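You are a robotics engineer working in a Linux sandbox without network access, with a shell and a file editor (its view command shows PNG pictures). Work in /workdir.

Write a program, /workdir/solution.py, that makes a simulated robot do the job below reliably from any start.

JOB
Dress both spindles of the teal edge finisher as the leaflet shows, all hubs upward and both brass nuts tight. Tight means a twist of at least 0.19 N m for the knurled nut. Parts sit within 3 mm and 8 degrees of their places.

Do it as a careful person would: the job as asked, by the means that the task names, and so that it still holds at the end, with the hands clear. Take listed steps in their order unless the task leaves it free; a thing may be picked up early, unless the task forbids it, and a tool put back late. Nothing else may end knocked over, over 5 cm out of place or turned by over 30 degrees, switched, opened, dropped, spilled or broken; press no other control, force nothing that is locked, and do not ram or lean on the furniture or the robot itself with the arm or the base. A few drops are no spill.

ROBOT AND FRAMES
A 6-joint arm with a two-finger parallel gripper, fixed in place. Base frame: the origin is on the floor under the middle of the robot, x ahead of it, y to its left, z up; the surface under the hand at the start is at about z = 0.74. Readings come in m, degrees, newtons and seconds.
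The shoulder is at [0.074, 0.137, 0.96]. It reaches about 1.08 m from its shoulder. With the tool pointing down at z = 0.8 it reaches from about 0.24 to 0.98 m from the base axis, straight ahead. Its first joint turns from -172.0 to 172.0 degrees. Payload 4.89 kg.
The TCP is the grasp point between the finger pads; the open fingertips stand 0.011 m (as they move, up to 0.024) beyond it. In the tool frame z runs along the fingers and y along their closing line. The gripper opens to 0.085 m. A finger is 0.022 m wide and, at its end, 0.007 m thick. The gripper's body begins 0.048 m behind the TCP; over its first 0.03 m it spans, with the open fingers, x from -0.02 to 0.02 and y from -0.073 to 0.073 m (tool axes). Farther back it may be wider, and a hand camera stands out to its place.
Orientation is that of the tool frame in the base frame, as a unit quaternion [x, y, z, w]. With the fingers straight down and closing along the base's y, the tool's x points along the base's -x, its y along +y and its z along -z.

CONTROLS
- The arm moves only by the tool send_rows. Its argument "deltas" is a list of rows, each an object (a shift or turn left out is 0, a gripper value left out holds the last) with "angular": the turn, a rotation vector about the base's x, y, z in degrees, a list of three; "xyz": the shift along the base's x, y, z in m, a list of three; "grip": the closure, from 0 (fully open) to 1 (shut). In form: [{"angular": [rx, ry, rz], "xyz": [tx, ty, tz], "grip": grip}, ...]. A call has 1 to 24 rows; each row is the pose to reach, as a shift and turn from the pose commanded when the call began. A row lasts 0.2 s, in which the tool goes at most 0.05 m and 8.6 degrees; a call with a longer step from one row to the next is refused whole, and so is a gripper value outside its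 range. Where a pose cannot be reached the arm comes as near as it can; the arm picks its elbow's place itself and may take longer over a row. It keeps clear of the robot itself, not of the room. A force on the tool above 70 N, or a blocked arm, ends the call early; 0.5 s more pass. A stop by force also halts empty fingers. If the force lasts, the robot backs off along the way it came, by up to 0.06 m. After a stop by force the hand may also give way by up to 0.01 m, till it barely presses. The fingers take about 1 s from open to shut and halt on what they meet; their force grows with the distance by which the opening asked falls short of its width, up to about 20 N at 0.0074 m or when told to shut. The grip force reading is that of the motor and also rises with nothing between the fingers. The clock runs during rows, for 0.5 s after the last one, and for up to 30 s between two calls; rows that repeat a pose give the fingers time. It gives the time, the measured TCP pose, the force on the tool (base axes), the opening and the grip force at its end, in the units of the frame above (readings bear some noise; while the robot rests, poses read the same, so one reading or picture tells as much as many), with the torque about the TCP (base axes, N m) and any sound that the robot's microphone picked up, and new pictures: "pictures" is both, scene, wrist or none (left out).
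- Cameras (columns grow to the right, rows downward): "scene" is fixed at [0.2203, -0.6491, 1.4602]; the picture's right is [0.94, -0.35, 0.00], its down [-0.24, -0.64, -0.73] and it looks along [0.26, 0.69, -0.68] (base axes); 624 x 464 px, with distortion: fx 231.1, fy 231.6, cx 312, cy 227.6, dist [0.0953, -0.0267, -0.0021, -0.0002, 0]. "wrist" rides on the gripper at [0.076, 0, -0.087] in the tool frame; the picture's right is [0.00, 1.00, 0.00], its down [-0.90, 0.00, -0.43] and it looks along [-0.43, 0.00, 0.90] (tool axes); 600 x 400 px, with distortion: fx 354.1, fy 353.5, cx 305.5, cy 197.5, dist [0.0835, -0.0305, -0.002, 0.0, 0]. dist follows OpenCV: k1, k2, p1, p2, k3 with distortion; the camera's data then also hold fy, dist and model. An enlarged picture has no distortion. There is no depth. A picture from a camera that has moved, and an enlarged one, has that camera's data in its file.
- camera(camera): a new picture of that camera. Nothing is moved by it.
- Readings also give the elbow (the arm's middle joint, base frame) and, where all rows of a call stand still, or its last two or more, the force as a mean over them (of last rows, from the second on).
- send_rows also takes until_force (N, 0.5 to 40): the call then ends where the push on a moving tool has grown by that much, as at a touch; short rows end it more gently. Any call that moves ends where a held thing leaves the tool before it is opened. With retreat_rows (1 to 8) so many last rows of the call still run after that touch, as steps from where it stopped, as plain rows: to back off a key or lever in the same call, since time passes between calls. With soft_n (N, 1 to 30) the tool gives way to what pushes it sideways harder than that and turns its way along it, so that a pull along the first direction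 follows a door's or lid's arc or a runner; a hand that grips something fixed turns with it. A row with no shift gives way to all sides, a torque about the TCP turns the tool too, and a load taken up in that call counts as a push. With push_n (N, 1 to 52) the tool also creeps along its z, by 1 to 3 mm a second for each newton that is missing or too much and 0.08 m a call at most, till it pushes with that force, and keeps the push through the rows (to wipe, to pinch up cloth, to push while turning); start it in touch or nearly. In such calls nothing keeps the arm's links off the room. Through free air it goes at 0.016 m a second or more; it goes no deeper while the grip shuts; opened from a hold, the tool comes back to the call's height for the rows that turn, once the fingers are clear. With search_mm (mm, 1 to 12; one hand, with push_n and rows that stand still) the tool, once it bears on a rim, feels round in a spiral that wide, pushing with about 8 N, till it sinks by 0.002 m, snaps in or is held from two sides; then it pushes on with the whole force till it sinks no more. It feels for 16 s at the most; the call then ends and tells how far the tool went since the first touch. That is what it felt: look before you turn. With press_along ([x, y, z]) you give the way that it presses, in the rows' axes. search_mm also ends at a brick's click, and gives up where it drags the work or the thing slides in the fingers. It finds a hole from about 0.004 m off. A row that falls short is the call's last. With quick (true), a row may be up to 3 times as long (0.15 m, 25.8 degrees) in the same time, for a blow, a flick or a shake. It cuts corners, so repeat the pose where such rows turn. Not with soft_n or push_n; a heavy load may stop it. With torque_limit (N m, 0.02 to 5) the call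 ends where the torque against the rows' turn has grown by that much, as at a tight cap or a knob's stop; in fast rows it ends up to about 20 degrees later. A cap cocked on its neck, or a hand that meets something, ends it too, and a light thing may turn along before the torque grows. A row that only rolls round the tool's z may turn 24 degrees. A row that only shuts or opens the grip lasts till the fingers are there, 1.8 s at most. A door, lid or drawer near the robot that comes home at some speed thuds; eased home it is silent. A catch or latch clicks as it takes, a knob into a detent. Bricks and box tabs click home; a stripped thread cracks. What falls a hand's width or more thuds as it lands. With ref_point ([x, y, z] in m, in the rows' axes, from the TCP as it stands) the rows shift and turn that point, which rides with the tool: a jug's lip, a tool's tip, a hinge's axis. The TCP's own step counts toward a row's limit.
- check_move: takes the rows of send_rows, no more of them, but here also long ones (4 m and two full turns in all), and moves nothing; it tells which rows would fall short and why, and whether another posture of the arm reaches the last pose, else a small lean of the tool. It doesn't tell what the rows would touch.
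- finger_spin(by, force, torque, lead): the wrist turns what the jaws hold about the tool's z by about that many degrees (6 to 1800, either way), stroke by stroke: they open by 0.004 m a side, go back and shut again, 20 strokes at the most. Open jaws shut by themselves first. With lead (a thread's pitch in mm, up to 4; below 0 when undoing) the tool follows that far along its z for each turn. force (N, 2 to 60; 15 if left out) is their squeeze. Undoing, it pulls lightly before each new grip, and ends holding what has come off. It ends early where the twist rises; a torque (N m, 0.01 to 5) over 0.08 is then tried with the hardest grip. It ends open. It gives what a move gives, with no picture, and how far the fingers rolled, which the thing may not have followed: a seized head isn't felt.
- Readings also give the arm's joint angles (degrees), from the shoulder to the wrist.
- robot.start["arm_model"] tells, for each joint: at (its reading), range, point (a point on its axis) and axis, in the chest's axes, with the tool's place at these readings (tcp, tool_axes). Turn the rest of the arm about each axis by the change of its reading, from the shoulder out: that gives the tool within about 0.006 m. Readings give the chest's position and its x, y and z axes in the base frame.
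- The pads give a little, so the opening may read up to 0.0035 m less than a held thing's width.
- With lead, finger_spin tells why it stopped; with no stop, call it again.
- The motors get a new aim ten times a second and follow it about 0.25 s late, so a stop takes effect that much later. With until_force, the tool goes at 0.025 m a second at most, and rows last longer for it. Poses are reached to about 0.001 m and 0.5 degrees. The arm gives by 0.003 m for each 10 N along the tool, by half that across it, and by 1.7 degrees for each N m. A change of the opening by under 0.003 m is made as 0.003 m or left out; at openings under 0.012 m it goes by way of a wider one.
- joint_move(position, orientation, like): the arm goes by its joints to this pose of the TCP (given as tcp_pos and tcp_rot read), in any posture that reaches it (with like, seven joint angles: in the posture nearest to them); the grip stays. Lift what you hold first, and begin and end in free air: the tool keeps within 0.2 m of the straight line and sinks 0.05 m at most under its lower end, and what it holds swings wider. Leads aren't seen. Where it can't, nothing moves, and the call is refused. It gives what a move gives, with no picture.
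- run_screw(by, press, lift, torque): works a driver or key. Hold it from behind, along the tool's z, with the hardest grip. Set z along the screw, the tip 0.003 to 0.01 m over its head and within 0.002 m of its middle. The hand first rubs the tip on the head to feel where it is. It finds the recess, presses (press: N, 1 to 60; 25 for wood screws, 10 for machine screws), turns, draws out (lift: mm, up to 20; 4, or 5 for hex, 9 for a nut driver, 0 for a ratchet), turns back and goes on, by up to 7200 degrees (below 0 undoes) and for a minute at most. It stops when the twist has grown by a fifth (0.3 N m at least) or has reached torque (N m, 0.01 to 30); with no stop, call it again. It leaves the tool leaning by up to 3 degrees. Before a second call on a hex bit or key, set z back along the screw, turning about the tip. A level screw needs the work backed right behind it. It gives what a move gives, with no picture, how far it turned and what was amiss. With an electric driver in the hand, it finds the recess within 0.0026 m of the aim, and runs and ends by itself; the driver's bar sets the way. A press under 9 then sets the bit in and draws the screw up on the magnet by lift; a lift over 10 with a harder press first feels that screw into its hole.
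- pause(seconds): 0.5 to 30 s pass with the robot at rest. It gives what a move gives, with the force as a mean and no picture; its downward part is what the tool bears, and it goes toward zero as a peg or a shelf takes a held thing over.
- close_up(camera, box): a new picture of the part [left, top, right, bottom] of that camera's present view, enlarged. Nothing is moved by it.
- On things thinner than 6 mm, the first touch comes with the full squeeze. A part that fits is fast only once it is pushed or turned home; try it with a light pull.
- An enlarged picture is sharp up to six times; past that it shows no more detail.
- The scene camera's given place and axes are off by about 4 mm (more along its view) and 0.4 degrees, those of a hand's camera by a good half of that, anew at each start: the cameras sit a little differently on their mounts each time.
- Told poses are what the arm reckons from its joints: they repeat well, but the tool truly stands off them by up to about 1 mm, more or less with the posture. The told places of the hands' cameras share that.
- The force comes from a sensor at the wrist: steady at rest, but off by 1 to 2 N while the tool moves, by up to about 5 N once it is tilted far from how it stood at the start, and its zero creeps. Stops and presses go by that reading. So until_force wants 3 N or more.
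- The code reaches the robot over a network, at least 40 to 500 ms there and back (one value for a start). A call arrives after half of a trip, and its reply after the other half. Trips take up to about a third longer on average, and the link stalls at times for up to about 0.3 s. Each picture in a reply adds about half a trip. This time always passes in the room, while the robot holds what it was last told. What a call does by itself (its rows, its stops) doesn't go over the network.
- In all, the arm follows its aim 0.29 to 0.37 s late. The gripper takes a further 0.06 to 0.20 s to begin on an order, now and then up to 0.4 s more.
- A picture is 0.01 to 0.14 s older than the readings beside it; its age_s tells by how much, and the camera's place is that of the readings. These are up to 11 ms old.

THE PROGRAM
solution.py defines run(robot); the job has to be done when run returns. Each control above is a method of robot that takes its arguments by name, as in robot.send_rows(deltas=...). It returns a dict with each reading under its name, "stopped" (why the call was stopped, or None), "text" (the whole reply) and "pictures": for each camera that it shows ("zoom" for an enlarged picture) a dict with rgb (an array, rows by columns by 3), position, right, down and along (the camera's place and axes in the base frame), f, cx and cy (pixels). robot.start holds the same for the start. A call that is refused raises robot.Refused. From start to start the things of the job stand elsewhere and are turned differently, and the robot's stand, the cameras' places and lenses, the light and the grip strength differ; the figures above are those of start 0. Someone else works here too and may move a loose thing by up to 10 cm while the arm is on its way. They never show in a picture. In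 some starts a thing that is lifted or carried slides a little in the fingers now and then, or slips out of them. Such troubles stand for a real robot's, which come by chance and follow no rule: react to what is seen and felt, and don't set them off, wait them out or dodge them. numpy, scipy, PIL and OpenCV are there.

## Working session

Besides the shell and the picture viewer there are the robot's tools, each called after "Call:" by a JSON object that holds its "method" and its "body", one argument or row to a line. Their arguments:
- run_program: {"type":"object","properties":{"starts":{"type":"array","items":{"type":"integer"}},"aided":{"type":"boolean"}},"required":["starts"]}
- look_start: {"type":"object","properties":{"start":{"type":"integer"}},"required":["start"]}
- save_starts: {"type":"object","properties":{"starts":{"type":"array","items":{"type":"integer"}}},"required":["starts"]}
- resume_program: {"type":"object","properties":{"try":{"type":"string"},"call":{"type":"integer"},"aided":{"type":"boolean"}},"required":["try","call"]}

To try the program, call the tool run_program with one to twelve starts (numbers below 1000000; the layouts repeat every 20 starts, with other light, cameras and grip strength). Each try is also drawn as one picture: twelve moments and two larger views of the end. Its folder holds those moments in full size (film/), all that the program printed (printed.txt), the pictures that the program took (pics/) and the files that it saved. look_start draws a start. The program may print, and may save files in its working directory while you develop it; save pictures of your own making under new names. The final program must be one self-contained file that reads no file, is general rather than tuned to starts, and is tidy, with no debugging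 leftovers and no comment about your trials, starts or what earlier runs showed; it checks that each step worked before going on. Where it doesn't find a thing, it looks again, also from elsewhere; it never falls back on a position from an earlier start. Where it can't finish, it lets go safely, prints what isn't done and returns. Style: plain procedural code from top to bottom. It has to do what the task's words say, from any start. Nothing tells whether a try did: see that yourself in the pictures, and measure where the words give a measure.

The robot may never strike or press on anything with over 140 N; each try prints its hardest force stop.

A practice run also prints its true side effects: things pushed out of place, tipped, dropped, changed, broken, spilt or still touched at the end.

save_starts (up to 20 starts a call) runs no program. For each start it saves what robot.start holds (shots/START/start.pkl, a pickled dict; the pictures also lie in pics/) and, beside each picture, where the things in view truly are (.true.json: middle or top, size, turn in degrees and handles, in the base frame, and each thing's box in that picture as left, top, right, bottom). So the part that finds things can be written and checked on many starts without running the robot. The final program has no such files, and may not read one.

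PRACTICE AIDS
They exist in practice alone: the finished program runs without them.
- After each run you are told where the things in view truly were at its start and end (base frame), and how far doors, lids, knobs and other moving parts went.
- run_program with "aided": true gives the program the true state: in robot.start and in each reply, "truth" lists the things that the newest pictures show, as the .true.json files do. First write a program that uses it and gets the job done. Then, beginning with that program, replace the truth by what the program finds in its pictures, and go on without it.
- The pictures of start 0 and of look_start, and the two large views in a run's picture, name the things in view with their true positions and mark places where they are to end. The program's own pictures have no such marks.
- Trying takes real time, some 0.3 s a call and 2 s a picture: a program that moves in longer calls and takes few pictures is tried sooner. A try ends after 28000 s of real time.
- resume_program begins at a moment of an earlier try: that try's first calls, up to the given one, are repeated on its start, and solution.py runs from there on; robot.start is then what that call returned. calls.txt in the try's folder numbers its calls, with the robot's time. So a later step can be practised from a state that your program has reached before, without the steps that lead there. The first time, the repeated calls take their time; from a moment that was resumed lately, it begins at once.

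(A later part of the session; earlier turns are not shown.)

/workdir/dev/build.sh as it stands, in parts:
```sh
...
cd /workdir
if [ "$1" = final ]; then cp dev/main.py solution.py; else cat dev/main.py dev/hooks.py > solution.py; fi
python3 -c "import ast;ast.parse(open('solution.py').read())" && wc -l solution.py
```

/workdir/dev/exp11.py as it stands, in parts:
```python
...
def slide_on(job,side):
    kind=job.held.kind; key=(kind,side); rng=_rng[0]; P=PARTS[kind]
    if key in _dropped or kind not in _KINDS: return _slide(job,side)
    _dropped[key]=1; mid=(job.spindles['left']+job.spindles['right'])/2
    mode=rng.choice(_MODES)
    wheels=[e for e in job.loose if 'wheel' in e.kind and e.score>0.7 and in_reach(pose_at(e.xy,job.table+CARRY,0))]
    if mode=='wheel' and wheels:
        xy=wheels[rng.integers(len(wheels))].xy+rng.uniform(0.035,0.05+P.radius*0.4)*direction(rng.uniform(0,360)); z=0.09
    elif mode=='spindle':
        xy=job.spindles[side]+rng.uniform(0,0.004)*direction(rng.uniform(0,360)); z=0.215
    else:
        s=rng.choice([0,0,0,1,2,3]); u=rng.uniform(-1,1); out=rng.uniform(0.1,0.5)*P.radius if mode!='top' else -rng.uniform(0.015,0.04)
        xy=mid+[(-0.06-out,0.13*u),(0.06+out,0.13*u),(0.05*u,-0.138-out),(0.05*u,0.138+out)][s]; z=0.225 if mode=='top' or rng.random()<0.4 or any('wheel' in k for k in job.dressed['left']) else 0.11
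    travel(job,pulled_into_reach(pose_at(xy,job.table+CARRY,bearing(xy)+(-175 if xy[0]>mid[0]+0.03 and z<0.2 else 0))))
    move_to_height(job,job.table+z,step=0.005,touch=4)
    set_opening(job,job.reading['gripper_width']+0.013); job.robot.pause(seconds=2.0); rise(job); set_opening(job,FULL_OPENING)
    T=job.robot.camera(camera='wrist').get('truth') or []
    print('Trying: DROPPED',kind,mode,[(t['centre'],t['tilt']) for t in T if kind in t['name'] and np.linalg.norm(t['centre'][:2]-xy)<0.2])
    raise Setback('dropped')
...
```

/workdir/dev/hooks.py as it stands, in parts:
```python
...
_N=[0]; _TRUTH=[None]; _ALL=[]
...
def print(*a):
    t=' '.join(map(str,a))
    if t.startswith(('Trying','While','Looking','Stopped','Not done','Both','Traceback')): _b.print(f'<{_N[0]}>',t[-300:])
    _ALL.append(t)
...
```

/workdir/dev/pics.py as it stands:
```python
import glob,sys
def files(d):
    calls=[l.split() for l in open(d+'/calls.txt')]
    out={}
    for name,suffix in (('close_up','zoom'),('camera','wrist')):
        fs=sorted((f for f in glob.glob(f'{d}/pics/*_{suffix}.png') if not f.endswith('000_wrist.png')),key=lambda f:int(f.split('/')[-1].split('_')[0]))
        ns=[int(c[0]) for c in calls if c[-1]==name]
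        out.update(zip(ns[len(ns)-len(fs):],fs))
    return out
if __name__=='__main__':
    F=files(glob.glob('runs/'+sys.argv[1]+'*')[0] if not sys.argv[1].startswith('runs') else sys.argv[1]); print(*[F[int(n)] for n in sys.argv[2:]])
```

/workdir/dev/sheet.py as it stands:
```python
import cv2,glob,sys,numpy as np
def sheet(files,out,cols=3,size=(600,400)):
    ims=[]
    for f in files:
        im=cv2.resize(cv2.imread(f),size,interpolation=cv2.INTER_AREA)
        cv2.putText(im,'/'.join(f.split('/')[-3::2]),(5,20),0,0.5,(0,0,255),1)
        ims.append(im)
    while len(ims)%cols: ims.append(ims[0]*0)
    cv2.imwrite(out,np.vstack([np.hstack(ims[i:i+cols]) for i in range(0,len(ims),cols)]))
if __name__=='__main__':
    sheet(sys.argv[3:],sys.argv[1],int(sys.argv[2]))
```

```bash
cd /workdir; grep -v "fit_outline\|best_outline" runs/029_start200/log.txt | sed -E "s/truth.*(\('felt wheel'[^)]*\)).*/\1/" | grep -v "truth" | cut -c1-210 | sed -n 3,62p
```

```text
  [21] plan_grasp () -> (0.0000, ([0.8369, -0.1415, 0.7651, -10.3226, 0.0, 0.0], 0.0260, 0.0380, 0.0055, [0.0, 0.0], (0.0000, 0), True))
  [21] plan_grasp () -> (0.0000, ([0.5686, 0.0507, 0.766, 5.6977, 0.0, 0.0], 0.0340, 0.0460, 0.0080, [0.0, 0.0], (0.0000, 0), True))
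  [23] t=2062.1 p=[0.8041, 0.0201, 0.9639] F=[-0.1, 0.4, 0.8] T=[-0.07, 0.0, -0.03] w=0.085 g=0.1  
  [30] fit_pose (felt wheel) -> (0.5155, [0.806, 0.0365, 0.7672], [-0.6436, -0.0013, -0.7653])
  [30] measure_fallen () -> True
  [30] find_part (felt wheel) -> {kind=felt wheel, xy=[0.806, 0.0365], floor=0.7561, axis=[-0.6436, -0.0013, -0.7653], spin=0, score=0.5267, settled=False, misses=0}
  [30] plan_grasp () -> (3596.1009, ([0.7625, 0.0391, 0.8222, 87.8023, 0.0, -52.0], 0.0140, 0.0400, 0.0040, [0.011, -0.0004], (0, 52), False))
  [32] t=2085.8 p=[0.8073, 0.0942, 0.9644] F=[0.7, -0.4, 0.8] T=[0.01, 0.1, -0.02] w=0.0 g=24.6  
  [33] t=2091.4 p=[0.808, 0.0935, 0.847] F=[0.7, 0.0, 0.1] T=[-0.02, 0.12, 0.01] w=0.0 g=24.8  
  [34] t=2095.0 p=[0.8077, 0.0946, 0.7836] F=[0.8, -0.3, 0.8] T=[0.0, 0.1, -0.01] w=0.0 g=25.3  
  [35] t=2099.0 p=[0.8075, 0.0232, 0.7839] F=[0.2, 0.2, 0.7] T=[-0.05, 0.07, -0.02] w=0.0 g=25.5  
Trying again: the felt wheel could not be taken where it lay
  [37] t=2101.4 p=[0.8075, 0.0233, 0.7839] F=[0.6, -0.2, 0.3] T=[0.01, 0.12, -0.03] w=0.0129 g=0.0  
  [40] t=2110.7 p=[0.6874, -0.0235, 0.9646] F=[0.2, 0.4, 0.4] T=[-0.07, 0.04, -0.03] w=0.085 g=0.1  
  [41] height_on_spindle (felt wheel, right) -> None
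  [41] plan_grasp () -> (0.0000, ([0.8384, -0.1415, 0.7651, -10.3008, 0.0, 0.0], 0.0260, 0.0380, 0.0055, [0.0, 0.0], (0.0000, 0), True))
  [41] plan_grasp () -> (0.0000, ([0.5686, 0.0507, 0.766, 5.6977, 0.0, 0.0], 0.0340, 0.0460, 0.0080, [0.0, 0.0], (0.0000, 0), True))
  [43] t=2114.4 p=[0.815, 0.0386, 0.9643] F=[-0.3, 0.2, 0.7] T=[-0.05, -0.02, -0.03] w=0.085 g=0.0  
  [50] fit_pose (felt wheel) -> (0.1277, [0.8349, 0.019, 0.7809], [-0.2111, 0.3911, -0.8958])
  [50] measure_fallen () -> False
  [52] t=2138.9 p=[0.8496, -0.0125, 0.9639] F=[-0.1, 0.3, 0.4] T=[-0.06, 0.0, -0.03] w=0.085 g=0.0  
  [59] fit_pose (felt wheel) -> (0.6461, [0.8459, -0.0101, 0.7503], [0.0002, 0.0007, -1.0])
  [59] measure_fallen () -> True
  [59] find_part (felt wheel) -> {kind=felt wheel, xy=[0.8459, -0.0101], floor=0.7393, axis=[-0.0, -0.0, -1.0], spin=0, score=0.8474, settled=False, misses=0}
  [59] plan_grasp () -> (226.0000, ([0.8559, 0.0425, 0.7763, -10.7361, 0.0, -52.0], 0.0140, 0.0400, 0.0040, [-0.002, -0.0108], (0, 52), False))
  [61] t=2164.6 p=[0.856, 0.0421, 0.9642] F=[0.8, 1.2, -0.8] T=[-0.23, 0.09, -0.07] w=0.0406 g=0.1  
  [62] t=2170.2 p=[0.8555, 0.0422, 0.8455] F=[1.0, 1.2, -1.0] T=[-0.25, 0.11, -0.09] w=0.0406 g=0.2  
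  [63] t=2174.0 p=[0.8554, 0.0419, 0.7759] F=[0.6, 1.3, -0.9] T=[-0.26, 0.08, -0.05] w=0.0406 g=0.1  
  [65] t=2177.0 p=[0.854, 0.0313, 0.778] F=[0.5, 1.0, 2.9] T=[-0.63, 0.2, -0.1] w=0.0203 g=31.6  
  [66] free_spots () -> ([0.59, -0.174], [0.548, -0.078], [0.548, 0.178], [0.59, 0.276], [0.662, -0.21])
  [69] t=2191.4 p=[0.5794, -0.2066, 0.8117] F=[-0.6, 1.1, -1.5] T=[-0.03, -0.06, -0.15] w=0.014 g=32.0 stopped in row 18: TOUCH 
  [70] t=2193.4 p=[0.5796, -0.2052, 0.8118] F=[-0.3, 0.9, -0.7] T=[-0.04, -0.04, -0.11] w=0.085 g=0.1  
  [73] t=2199.4 p=[0.5895, -0.1739, 0.9645] F=[-0.1, 0.4, 0.3] T=[-0.08, -0.03, -0.04] w=0.085 g=0.1  
  [80] fit_pose (felt wheel) -> (0.6777, [0.5891, -0.1739, 0.7504], [-0.0002, 0.0008, 1.0])
  [80] measure_fallen () -> True
  [80] find_part (felt wheel) -> {kind=felt wheel, xy=[0.5891, -0.1739], floor=0.7393, axis=[0.0, 0.0, 1.0], spin=0, score=2.0000, settled=False, misses=0}
  [80] plan_grasp () -> (0.0000, ([0.5891, -0.1739, 0.7783, -18.1942, 0.0, 0.0], 0.0360, 0.0480, 0.0055, [0.0, 0.0], (0.0000, 0), True))
  [82] t=2224.9 p=[0.5889, -0.174, 0.9642] F=[-0.1, 0.4, 0.2] T=[-0.07, -0.02, -0.03] w=0.0484 g=0.1  
  [83] t=2230.5 p=[0.5891, -0.1736, 0.8464] F=[0.0, 0.2, 0.4] T=[-0.05, 0.01, -0.02] w=0.0484 g=0.0  
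  [84] t=2234.3 p=[0.5892, -0.1736, 0.7784] F=[-0.1, 0.5, 0.4] T=[-0.08, 0.01, -0.01] w=0.0484 g=0.1  
  [85] measure_flat () -> True
  [87] t=2237.2 p=[0.5892, -0.1736, 0.7787] F=[-0.2, 0.4, 0.8] T=[-0.05, -0.02, -0.01] w=0.0359 g=31.2  
  [88] t=2239.6 p=[0.5889, -0.1736, 0.9645] F=[0.3, 0.7, -0.3] T=[-0.12, 0.06, -0.05] w=0.0008 g=1.0 stopped in row 9: the held thing left the tool; the commanded pose is now the measured one 
Trying again: stopped in row 9: the held thing left the tool; the commanded pose is now the measured one
  [90] t=2242.0 p=[0.5891, -0.1737, 0.9643] F=[0.1, 0.6, 0.0] T=[-0.09, 0.02, -0.04] w=0.0129 g=0.0  
  [92] t=2246.0 p=[0.6871, -0.0236, 0.9647] F=[0.1, -0.1, -0.6] T=[0.0, 0.03, -0.04] w=0.0846 g=0.0  
  [93] height_on_spindle (felt wheel, right) -> None
  [94] t=2247.6 p=[0.6871, -0.0236, 0.9647] F=[0.0, 0.3, -0.1] T=[-0.06, 0.01, -0.03] w=0.0846 g=0.1  
  [113] plan_grasp () -> (0.0000, ([0.8369, -0.1415, 0.7651, -10.3233, 0.0, 0.0], 0.0260, 0.0380, 0.0055, [0.0, 0.0], (0.0000, 0), True))
  [113] plan_grasp () -> (0.0000, ([0.5686, 0.0507, 0.766, 5.6979, 0.0, 0.0], 0.0340, 0.0460, 0.0080, [0.0, 0.0], (0.0000, 0), True))
  [115] t=2287.6 p=[0.5893, -0.1722, 0.9643] F=[0.4, 0.7, 0.3] T=[-0.1, 0.08, -0.03] w=0.0846 g=0.0  
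  [122] fit_pose (felt wheel) -> (0.6682, [0.5881, -0.1728, 0.7508], [0.0012, -0.0006, 1.0])
  [122] measure_fallen () -> True
  [122] find_part (felt wheel) -> {kind=felt wheel, xy=[0.5881, -0.1728], floor=0.7393, axis=[0.0, 0.0, 1.0], spin=0, score=0.9190, settled=False, misses=0}
  [122] plan_grasp () -> (0.0000, ([0.5881, -0.1728, 0.7783, -18.1157, 0.0, 0.0], 0.0360, 0.0480, 0.0055, [0.0, 0.0], (0.0000, 0), True))
  [124] t=2313.9 p=[0.588, -0.1729, 0.9647] F=[-0.1, 0.4, -0.1] T=[-0.09, -0.01, -0.03] w=0.048 g=0.0  
  [125] t=2319.6 p=[0.5886, -0.1729, 0.8471] F=[-0.6, 0.3, 0.0] T=[-0.07, -0.06, -0.02] w=0.048 g=0.1  
  [126] t=2323.3 p=[0.588, -0.1724, 0.7785] F=[0.0, 0.5, 0.1] T=[-0.07, 0.01, -0.01] w=0.048 g=0.1  
  [127] measure_flat () -> True
  [129] t=2326.3 p=[0.589, -0.1733, 0.7786] F=[-0.5, 0.2, 0.2] T=[-0.05, -0.04, -0.01] w=0.0355 g=31.2  
```

```bash
cd /workdir; python3 - <<'E'
s=open('dev/hooks.py').read()
s=s.replace("    if t.startswith(('Trying'","    if 'left the tool' in t and t.startswith('Trying'): _b.print(f'<{_N[0]}>SLIP',end=' ')\n    elif t.endswith(': dropped'): pass\n    elif t.startswith(('Trying'")
s=s.replace("t[-300:])","t[-300:].replace('Trying again: ','').replace('Trying: ',''))")
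open('dev/hooks.py','w').write(s)
s=open('dev/exp11.py').read()
s=s.replace("[(t['centre'],t['tilt']) for t in T if kind in t['name'] and np.linalg.norm(t['centre'][:2]-xy)<0.2]","*[(*t['centre'],t['tilt']) for t in T if kind in t['name'] and np.linalg.norm(t['centre'][:2]-xy)<0.2]")
open('dev/exp11.py','w').write(s)
E
(cat dev/main.py dev/hooks.py dev/exp11.py; echo "_KINDS=list(PARTS); _MODES=['edge','edge','edge','top','wheel','spindle','spindle']; _SEED=1") > solution.py
```

```text
(no output)
```

Call:
{"method": "run_program", "body": {
  "starts": [201,202,203,204,205,206],
  "aided": true
}}

```text
start 201: the program ran to its end; ended at 1903 s after 776 calls; force stops 0; side effects: fin nut was dropped, not set down; fin flange was dropped, not set down; picture: runs/030_start201/film.png
truly, at the start (base frame, m): steel flange middle [0.544, 0.062, 0.747], turned 3.0 degrees; bristle wheel middle [0.694, 0.087, 0.755], turned -19.0 degrees; grooved burnisher middle [0.584, 0.305, 0.754], turned -106.0 degrees; steel flange middle [0.47, -0.588, 0.747], turned 153.0 degrees; cotton wheel middle [0.859, -0.47, 0.754], turned -92.0 degrees; felt wheel middle [0.382, -0.141, 0.753], turned 101.0 degrees; spacer middle [0.845, -0.329, 0.746], turned -21.0 degrees; knurled nut middle [0.362, 0.109, 0.748], turned -161.0 degrees; knurled nut middle [0.522, -0.5, 0.748], turned 139.0 degrees
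truly, at the end (base frame, m): bristle wheel middle [0.617, -0.075, 0.831], turned -30.0 degrees; grooved burnisher middle [0.617, -0.075, 0.86], turned 90.0 degrees; cotton wheel middle [0.617, -0.225, 0.83], turned -89.0 degrees; felt wheel middle [0.617, -0.225, 0.857], turned 90.0 degrees; spacer middle [0.617, -0.225, 0.876], turned -30.0 degrees; knurled nut middle [0.617, -0.225, 0.891], turned 24.0 degrees; knurled nut middle [0.617, -0.075, 0.882], turned -171.0 degrees
<60> DROPPED flange edge (0.422, -0.052, 0.747, 180)
<95> the arm fell short of a pose
<168> DROPPED flange spindle (0.617, -0.075, 0.809, 0) (0.618, -0.225, 0.885, 4)
<210> DROPPED bristle wheel wheel (0.339, -0.135, 0.772, 22)
<297> DROPPED burnisher edge (0.664, 0.039, 0.754, 180)
<385> DROPPED cotton wheel spindle (0.617, -0.225, 0.83, 0)
<408> DROPPED felt wheel wheel (0.544, 0.072, 0.753, 180)
<499> DROPPED spacer wheel
<569> DROPPED nut edge
<663> DROPPED nut wheel (0.441, -0.186, 0.748, 180) (0.617, -0.075, 0.882, 0)
<700> the arm fell short of a pose
<717> the arm fell short of a pose
<776> Both spindles are dressed and both nuts are tight.

start 202: the program ran to its end; ended at 1504 s after 602 calls; force stops 0; side effects: fin brush was dropped, not set down; fin nut was dropped, not set down; fin flange was dropped, not set down; picture: runs/030_start202/film.png
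truly, at the start (base frame, m): steel flange middle [0.575, -0.056, 0.747], turned 68.0 degrees; bristle wheel middle [0.786, 0.361, 0.755], turned 129.0 degrees; grooved burnisher middle [0.517, 0.087, 0.754], turned -159.0 degrees; steel flange middle [0.903, -0.027, 0.747], turned 87.0 degrees; cotton wheel middle [0.665, -0.432, 0.754], turned 64.0 degrees; felt wheel middle [0.866, -0.194, 0.753], turned -97.0 degrees; spacer middle [0.675, -0.262, 0.746], turned 175.0 degrees; knurled nut middle [0.624, 0.242, 0.748], turned 33.0 degrees; knurled nut middle [0.661, -0.188, 0.748], turned 173.0 degrees
truly, at the end (base frame, m): bristle wheel middle [0.717, 0.075, 0.831], turned -90.0 degrees; grooved burnisher middle [0.717, 0.075, 0.86], turned 30.0 degrees; cotton wheel middle [0.717, -0.075, 0.83], turned 90.0 degrees; felt wheel middle [0.717, -0.075, 0.857], turned -90.0 degrees; spacer middle [0.717, -0.076, 0.876], turned 30.0 degrees; knurled nut middle [0.717, 0.075, 0.882], turned 17.0 degrees; knurled nut middle [0.717, -0.075, 0.891], turned -173.0 degrees
<61> DROPPED flange spindle (0.717, 0.075, 0.809, 0)
<86> DROPPED flange wheel (0.763, 0.423, 0.757, 27)
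<173> DROPPED bristle wheel top (0.871, -0.077, 0.755, 180)
<264> DROPPED burnisher edge (0.835, 0.069, 0.754, 180)
<335> DROPPED cotton wheel spindle (0.717, -0.075, 0.83, 0)
<359> DROPPED felt wheel spindle (0.717, -0.075, 0.857, 0)
<382> DROPPED spacer top (0.671, -0.129, 0.796, 180)
<470> DROPPED nut spindle (0.717, 0.075, 0.891, 0)
<504> DROPPED nut edge (0.717, 0.075, 0.882, 0) (0.893, 0.095, 0.748, 180)
<602> Both spindles are dressed and both nuts are tight.

start 203: the program ran to its end; ended at 2077 s after 835 calls; force stops 0; side effects: fin nut was dropped, not set down; fin flange was dropped, not set down; fin mop was dropped, not set down; picture: runs/030_start203/film.png
truly, at the start (base frame, m): steel flange middle [0.666, 0.318, 0.747], turned -108.0 degrees; bristle wheel middle [0.785, 0.298, 0.755], turned -163.0 degrees; grooved burnisher middle [0.604, 0.152, 0.754], turned 39.0 degrees; steel flange middle [0.538, -0.311, 0.747], turned 62.0 degrees; cotton wheel middle [0.763, -0.287, 0.754], turned -15.0 degrees; felt wheel middle [0.93, -0.043, 0.753], turned 32.0 degrees; spacer middle [0.549, -0.18, 0.746], turned -146.0 degrees; knurled nut middle [0.801, 0.196, 0.748], turned 12.0 degrees; knurled nut middle [0.621, -0.144, 0.748], turned 138.0 degrees
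truly, at the end (base frame, m): bristle wheel middle [0.767, 0.025, 0.831], turned 149.0 degrees; grooved burnisher middle [0.767, 0.025, 0.86], turned -31.0 degrees; cotton wheel middle [0.767, -0.126, 0.83], turned 150.0 degrees; felt wheel middle [0.767, -0.125, 0.857], turned 90.0 degrees; spacer middle [0.767, -0.125, 0.876], turned -150.0 degrees; knurled nut middle [0.767, -0.125, 0.891], turned -156.0 degrees; knurled nut middle [0.767, 0.025, 0.882], turned 162.0 degrees
<54>SLIP <102> DROPPED flange edge (0.552, -0.086, 0.747, 180)
<140> the arm fell short of a pose
<207>SLIP <278> DROPPED bristle wheel spindle (0.766, 0.024, 0.885, 3)
<318> DROPPED burnisher top (0.743, -0.173, 0.804, 0)
<388> DROPPED cotton wheel top (0.877, 0.084, 0.754, 180)
<482> DROPPED felt wheel spindle (0.615, -0.199, 0.762, 11)
<570> DROPPED spacer edge (0.788, 0.284, 0.746, 0)
<641> DROPPED nut spindle (0.815, -0.064, 0.798, 180)
<758> DROPPED nut edge (0.779, -0.312, 0.748, 180)
<835> Both spindles are dressed and both nuts are tight.

start 204: the program ran to its end; ended at 2449 s after 1446 calls; force stops 0; side effects: fin spacer on the floor; fin mop was dropped, not set down; fin flange was dropped, not set down; fin brush was dropped, not set down; picture: runs/030_start204/film.png
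truly, at the start (base frame, m): steel flange middle [0.853, 0.039, 0.747], turned -133.0 degrees; bristle wheel middle [0.508, 0.052, 0.755], turned -110.0 degrees; grooved burnisher middle [0.721, 0.368, 0.754], turned 173.0 degrees; steel flange middle [0.557, -0.08, 0.747], turned -66.0 degrees; cotton wheel middle [0.827, -0.466, 0.754], turned -38.0 degrees; felt wheel middle [0.872, -0.137, 0.753], turned 179.0 degrees; spacer middle [0.512, -0.322, 0.746], turned -79.0 degrees; knurled nut middle [0.635, 0.228, 0.748], turned -114.0 degrees; knurled nut middle [0.599, -0.17, 0.748], turned -164.0 degrees
truly, at the end (base frame, m): bristle wheel middle [0.717, 0.075, 0.831], turned -150.0 degrees; grooved burnisher middle [0.717, 0.075, 0.86], turned 150.0 degrees; cotton wheel middle [0.717, -0.075, 0.83], turned 150.0 degrees; felt wheel middle [0.717, -0.075, 0.857], turned -30.0 degrees; knurled nut middle [0.635, 0.228, 0.748], turned -114.0 degrees; knurled nut middle [0.599, -0.17, 0.748], turned -164.0 degrees
<60> DROPPED flange edge (0.853, 0.039, 0.747, 0) (0.886, 0.011, 0.749, 5)
<131> DROPPED flange spindle (0.717, 0.075, 0.809, 0) (0.717, -0.074, 0.885, 3)
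<171> DROPPED bristle wheel top (0.674, 0.005, 0.805, 0)
<242> DROPPED burnisher spindle
<329> DROPPED cotton wheel edge (0.583, 0.068, 0.754, 180)
<420> DROPPED felt wheel edge (0.577, -0.07, 0.753, 180)
<511> DROPPED spacer edge
<596> no spacer is to be seen
<661> no spacer is to be seen
<726> no spacer is to be seen
<791> no spacer is to be seen
<856> no spacer is to be seen
<921> no spacer is to be seen
<986> no spacer is to be seen
<1051> no spacer is to be seen
<1116> no spacer is to be seen
<1181> no spacer is to be seen
<1246> no spacer is to be seen
<1311> no spacer is to be seen
<1376> no spacer is to be seen
<1441> no spacer is to be seen
<1446> Stopped: the spacer could not be fitted on the right spindle
<1446> Not done: spacer (right), nut (left), nut (right)

start 205: the program ran to its end; ended at 2722 s after 1515 calls; force stops 0; side effects: fin spacer on the floor; picture: runs/030_start205/film.png
truly, at the start (base frame, m): steel flange middle [0.564, -0.042, 0.747], turned -102.0 degrees; bristle wheel middle [0.635, 0.374, 0.755], turned -43.0 degrees; grooved burnisher middle [0.589, 0.085, 0.754], turned -46.0 degrees; steel flange middle [0.918, -0.014, 0.747], turned -45.0 degrees; cotton wheel middle [0.572, -0.189, 0.754], turned 97.0 degrees; felt wheel middle [0.881, -0.208, 0.753], turned -14.0 degrees; spacer middle [0.609, -0.429, 0.746], turned -163.0 degrees; knurled nut middle [0.767, 0.445, 0.748], turned -168.0 degrees; knurled nut middle [0.699, -0.267, 0.748], turned 121.0 degrees
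truly, at the end (base frame, m): bristle wheel middle [0.767, 0.075, 0.831], turned -90.0 degrees; grooved burnisher middle [0.767, 0.075, 0.86], turned -150.0 degrees; cotton wheel middle [0.767, -0.075, 0.83], turned 30.0 degrees; felt wheel middle [0.767, -0.075, 0.857], turned -30.0 degrees; knurled nut middle [0.767, 0.445, 0.748], turned -168.0 degrees; knurled nut middle [0.699, -0.267, 0.748], turned 121.0 degrees
<60> DROPPED flange top (0.682, 0.185, 0.747, 180)
<155> DROPPED flange wheel (0.68, 0.331, 0.758, 30)
<244> DROPPED bristle wheel edge (0.67, -0.014, 0.781, 36)
<330> DROPPED burnisher edge (0.665, 0.087, 0.754, 180)
<400> DROPPED cotton wheel edge (0.731, -0.176, 0.781, 37)
<487> DROPPED felt wheel edge (0.811, -0.234, 0.753, 180)
<580> DROPPED spacer edge
<665> no spacer is to be seen
<730> no spacer is to be seen
<795> no spacer is to be seen
<860> no spacer is to be seen
<925> no spacer is to be seen
<990> no spacer is to be seen
<1055> no spacer is to be seen
<1120> no spacer is to be seen
<1185> no spacer is to be seen
<1250> no spacer is to be seen
<1315> no spacer is to be seen
<1380> no spacer is to be seen
<1445> no spacer is to be seen
<1510> no spacer is to be seen
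<1515> Stopped: the spacer could not be fitted on the right spindle
<1515> Not done: spacer (right), nut (left), nut (right)

start 206: the program ran to its end; ended at 4607 s after 2245 calls; force stops 0; side effects: none; picture: runs/030_start206/film.png
truly, at the start (base frame, m): steel flange middle [0.643, -0.081, 0.747], turned -24.0 degrees; bristle wheel middle [0.865, 0.101, 0.755], turned 28.0 degrees; grooved burnisher middle [0.702, 0.121, 0.754], turned 145.0 degrees; steel flange middle [0.983, -0.216, 0.747], turned 140.0 degrees; cotton wheel middle [0.705, -0.518, 0.754], turned 160.0 degrees; felt wheel middle [0.637, -0.367, 0.753], turned 71.0 degrees; spacer middle [0.594, -0.211, 0.746], turned 38.0 degrees; knurled nut middle [0.833, 0.263, 0.748], turned -146.0 degrees; knurled nut middle [0.53, -0.388, 0.748], turned -62.0 degrees
truly, at the end (base frame, m): bristle wheel middle [0.767, -0.076, 0.831], turned -30.0 degrees; grooved burnisher middle [0.767, -0.076, 0.86], turned 150.0 degrees; cotton wheel middle [0.767, -0.225, 0.83], turned -90.0 degrees; felt wheel middle [0.768, -0.236, 0.901], turned 76.0 degrees; spacer middle [0.594, -0.211, 0.746], turned 38.0 degrees; knurled nut middle [0.833, 0.263, 0.748], turned -146.0 degrees; knurled nut middle [0.53, -0.388, 0.748], turned -62.0 degrees
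<60> DROPPED flange edge (0.656, -0.201, 0.747, 0)
<140>SLIP <190> DROPPED flange edge (0.767, -0.075, 0.809, 0) (0.68, -0.109, 0.747, 0)
<232>SLIP <305> DROPPED bristle wheel wheel (0.593, -0.358, 0.772, 21)
<392> DROPPED burnisher edge (0.773, -0.333, 0.756, 175)
<464> DROPPED cotton wheel edge (0.915, -0.045, 0.754, 180)
<507>SLIP <596> DROPPED felt wheel spindle (0.768, -0.236, 0.901, 50)
<771> no felt wheel is to be seen
<884> no felt wheel is to be seen
<997> no felt wheel is to be seen
<1110> no felt wheel is to be seen
<1223> no felt wheel is to be seen
<1336> no felt wheel is to be seen
<1449> no felt wheel is to be seen
<1562> no felt wheel is to be seen
<1675> no felt wheel is to be seen
<1788> no felt wheel is to be seen
<1901> no felt wheel is to be seen
<2014> no felt wheel is to be seen
<2127> no felt wheel is to be seen
<2240> no felt wheel is to be seen
<2245> Stopped: the felt wheel could not be fitted on the right spindle
<2245> Not done: felt wheel (right), spacer (right), nut (left), nut (right)
```

```bash
cd /workdir; for a in "201 95" "201 700" "201 717" "203 140"; do set -- $a; awk -F'[][]' -v n=$2 '$2>=n-6 && $2<=n+2' runs/030_start$1/log.txt | grep "plan_grasp\|free_spots\| t=" | cut -c1-190 | tail -5; echo; done; grep -h "left the tool" runs/0*/log.txt | grep " t=" | sed -E 's/.*p=\[([^]]*)\].*(row [0-9]+).*/\1 \2/' | awk '$3>0.96' | tr '\n' ';'; python3 dev/sheet.py /tmp/s.png 3 $(python3 - <<'E'
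import sys; sys.path.insert(0,'dev')
from pics import files
F=files('runs/030_start206'); print(*[F[c] for c in sorted(F) if 594<c<660 and 'zoom' in F[c]][:6])
E
)
```

```text
  [94] plan_grasp () -> (285.0000, ([0.4166, -0.0436, 0.7629, -58.2014, 56.0, 0.0], 0.0480, 0.0600, 0.0040, [0.0, 0.0], (-62.0000, 0), False))
  [97] t=183.6 p=[0.422, -0.0623, 0.9645] F=[0.4, -0.2, 1.0] T=[0.08, 0.15, -0.04] w=0.085 g=0.0  

  [697] plan_grasp () -> (281.0000, ([0.4297, -0.1823, 0.764, -15.9722, 56.0, 0.0], 0.0340, 0.0460, 0.0040, [0.0, 0.0], (-62.0000, 0), False))
  [699] t=1559.0 p=[0.4297, -0.1866, 0.9651] F=[-0.4, -0.1, 0.7] T=[0.04, 0.04, -0.07] w=0.0464 g=0.1  
  [700] t=1559.9 p=[0.4297, -0.1866, 0.9651] F=[-0.3, -0.4, 0.5] T=[0.06, 0.03, -0.04] w=0.0464 g=0.1  
  [702] t=1562.2 p=[0.4297, -0.1866, 0.9651] F=[-0.2, -0.5, 0.8] T=[0.08, 0.07, -0.03] w=0.0593 g=0.0  

  [714] plan_grasp () -> (283.0000, ([0.4292, -0.1864, 0.764, 4.0281, 56.0, 0.0], 0.0340, 0.0460, 0.0040, [0.0, 0.0], (-62.0000, 0), False))
  [716] t=1594.2 p=[0.4296, -0.1861, 0.9638] F=[-0.8, -0.8, 0.6] T=[0.08, 0.04, 0.0] w=0.0464 g=0.1  
  [717] t=1597.2 p=[0.4297, -0.1861, 0.9162] F=[0.1, 0.0, 0.9] T=[0.0, 0.14, -0.1] w=0.0464 g=0.0  
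  [719] t=1599.8 p=[0.4297, -0.1862, 0.9163] F=[-0.5, 0.3, 0.8] T=[-0.01, 0.09, -0.13] w=0.0593 g=0.0  

  [136] plan_grasp () -> (282.0000, ([0.5429, -0.0872, 0.7629, 10.1726, 56.0, 0.0], 0.0480, 0.0600, 0.0040, [0.0, 0.0], (-62.0000, 0), False))
  [138] t=285.1 p=[0.5426, -0.0873, 0.9644] F=[-2.9, -2.6, 0.5] T=[0.19, -0.18, 0.38] w=0.0601 g=0.0  
  [139] t=290.7 p=[0.5422, -0.0871, 0.8464] F=[-3.7, -2.3, 0.8] T=[0.16, -0.22, 0.35] w=0.0601 g=0.1  
  [140] t=294.3 p=[0.5426, -0.0871, 0.7838] F=[-3.2, -2.4, 0.9] T=[0.16, -0.17, 0.36] w=0.0601 g=0.1  
  [142] t=296.8 p=[0.5426, -0.0871, 0.7838] F=[-2.9, -2.4, 0.7] T=[0.16, -0.17, 0.36] w=0.0728 g=0.0  

0.5675, -0.054, 0.9638 row 12;0.8178, -0.1252, 0.9645 row 14;0.5844, -0.0806, 0.9642 row 9;0.7001, -0.3453, 0.9646 row 5;0.7675, 0.2466, 0.9641 row 9;0.8662, 0.1034, 0.9652 row 9;0.726, -0.425, 0.9647 row 6;0.9855, -0.2137, 0.965 row 9;0.5901, 0.104, 0.9651 row 9;0.7132, -0.0819, 0.9651 row 4;0.7778, -0.5909, 0.9648 row 9;0.705, -0.0777, 0.965 row 4;0.7994, -0.3269, 0.965 row 9;0.6472, -0.2687, 0.9653 row 5;0.6955, -0.239, 0.9651 row 6;0.7676, 0.2464, 0.965 row 8;0.8162, -0.1756, 0.9644 row 5;0.5347, -0.0094, 0.966 row 12;0.5343, -0.0142, 0.9646 row 14;0.7973, 0.0255, 0.965 row 5;0.8173, 0.1894, 0.9641 row 5;0.7378, 0.1254, 0.9642 row 13;0.7245, -0.2893, 0.9617 row 8;0.6447, -0.0735, 0.9641 row 12;0.6768, -0.0276, 0.9655 row 9;0.7731, -0.1291, 0.965 row 5;0.6791, 0.3228, 0.9644 row 9;0.6521, 0.3001, 0.9647 row 9;0.7168, -0.0249, 0.9646 row 10;0.5889, -0.1736, 0.9645 row 9;0.5387, -0.311, 0.9645 row 9;0.6918, 0.2024, 0.9649 row 4;
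```

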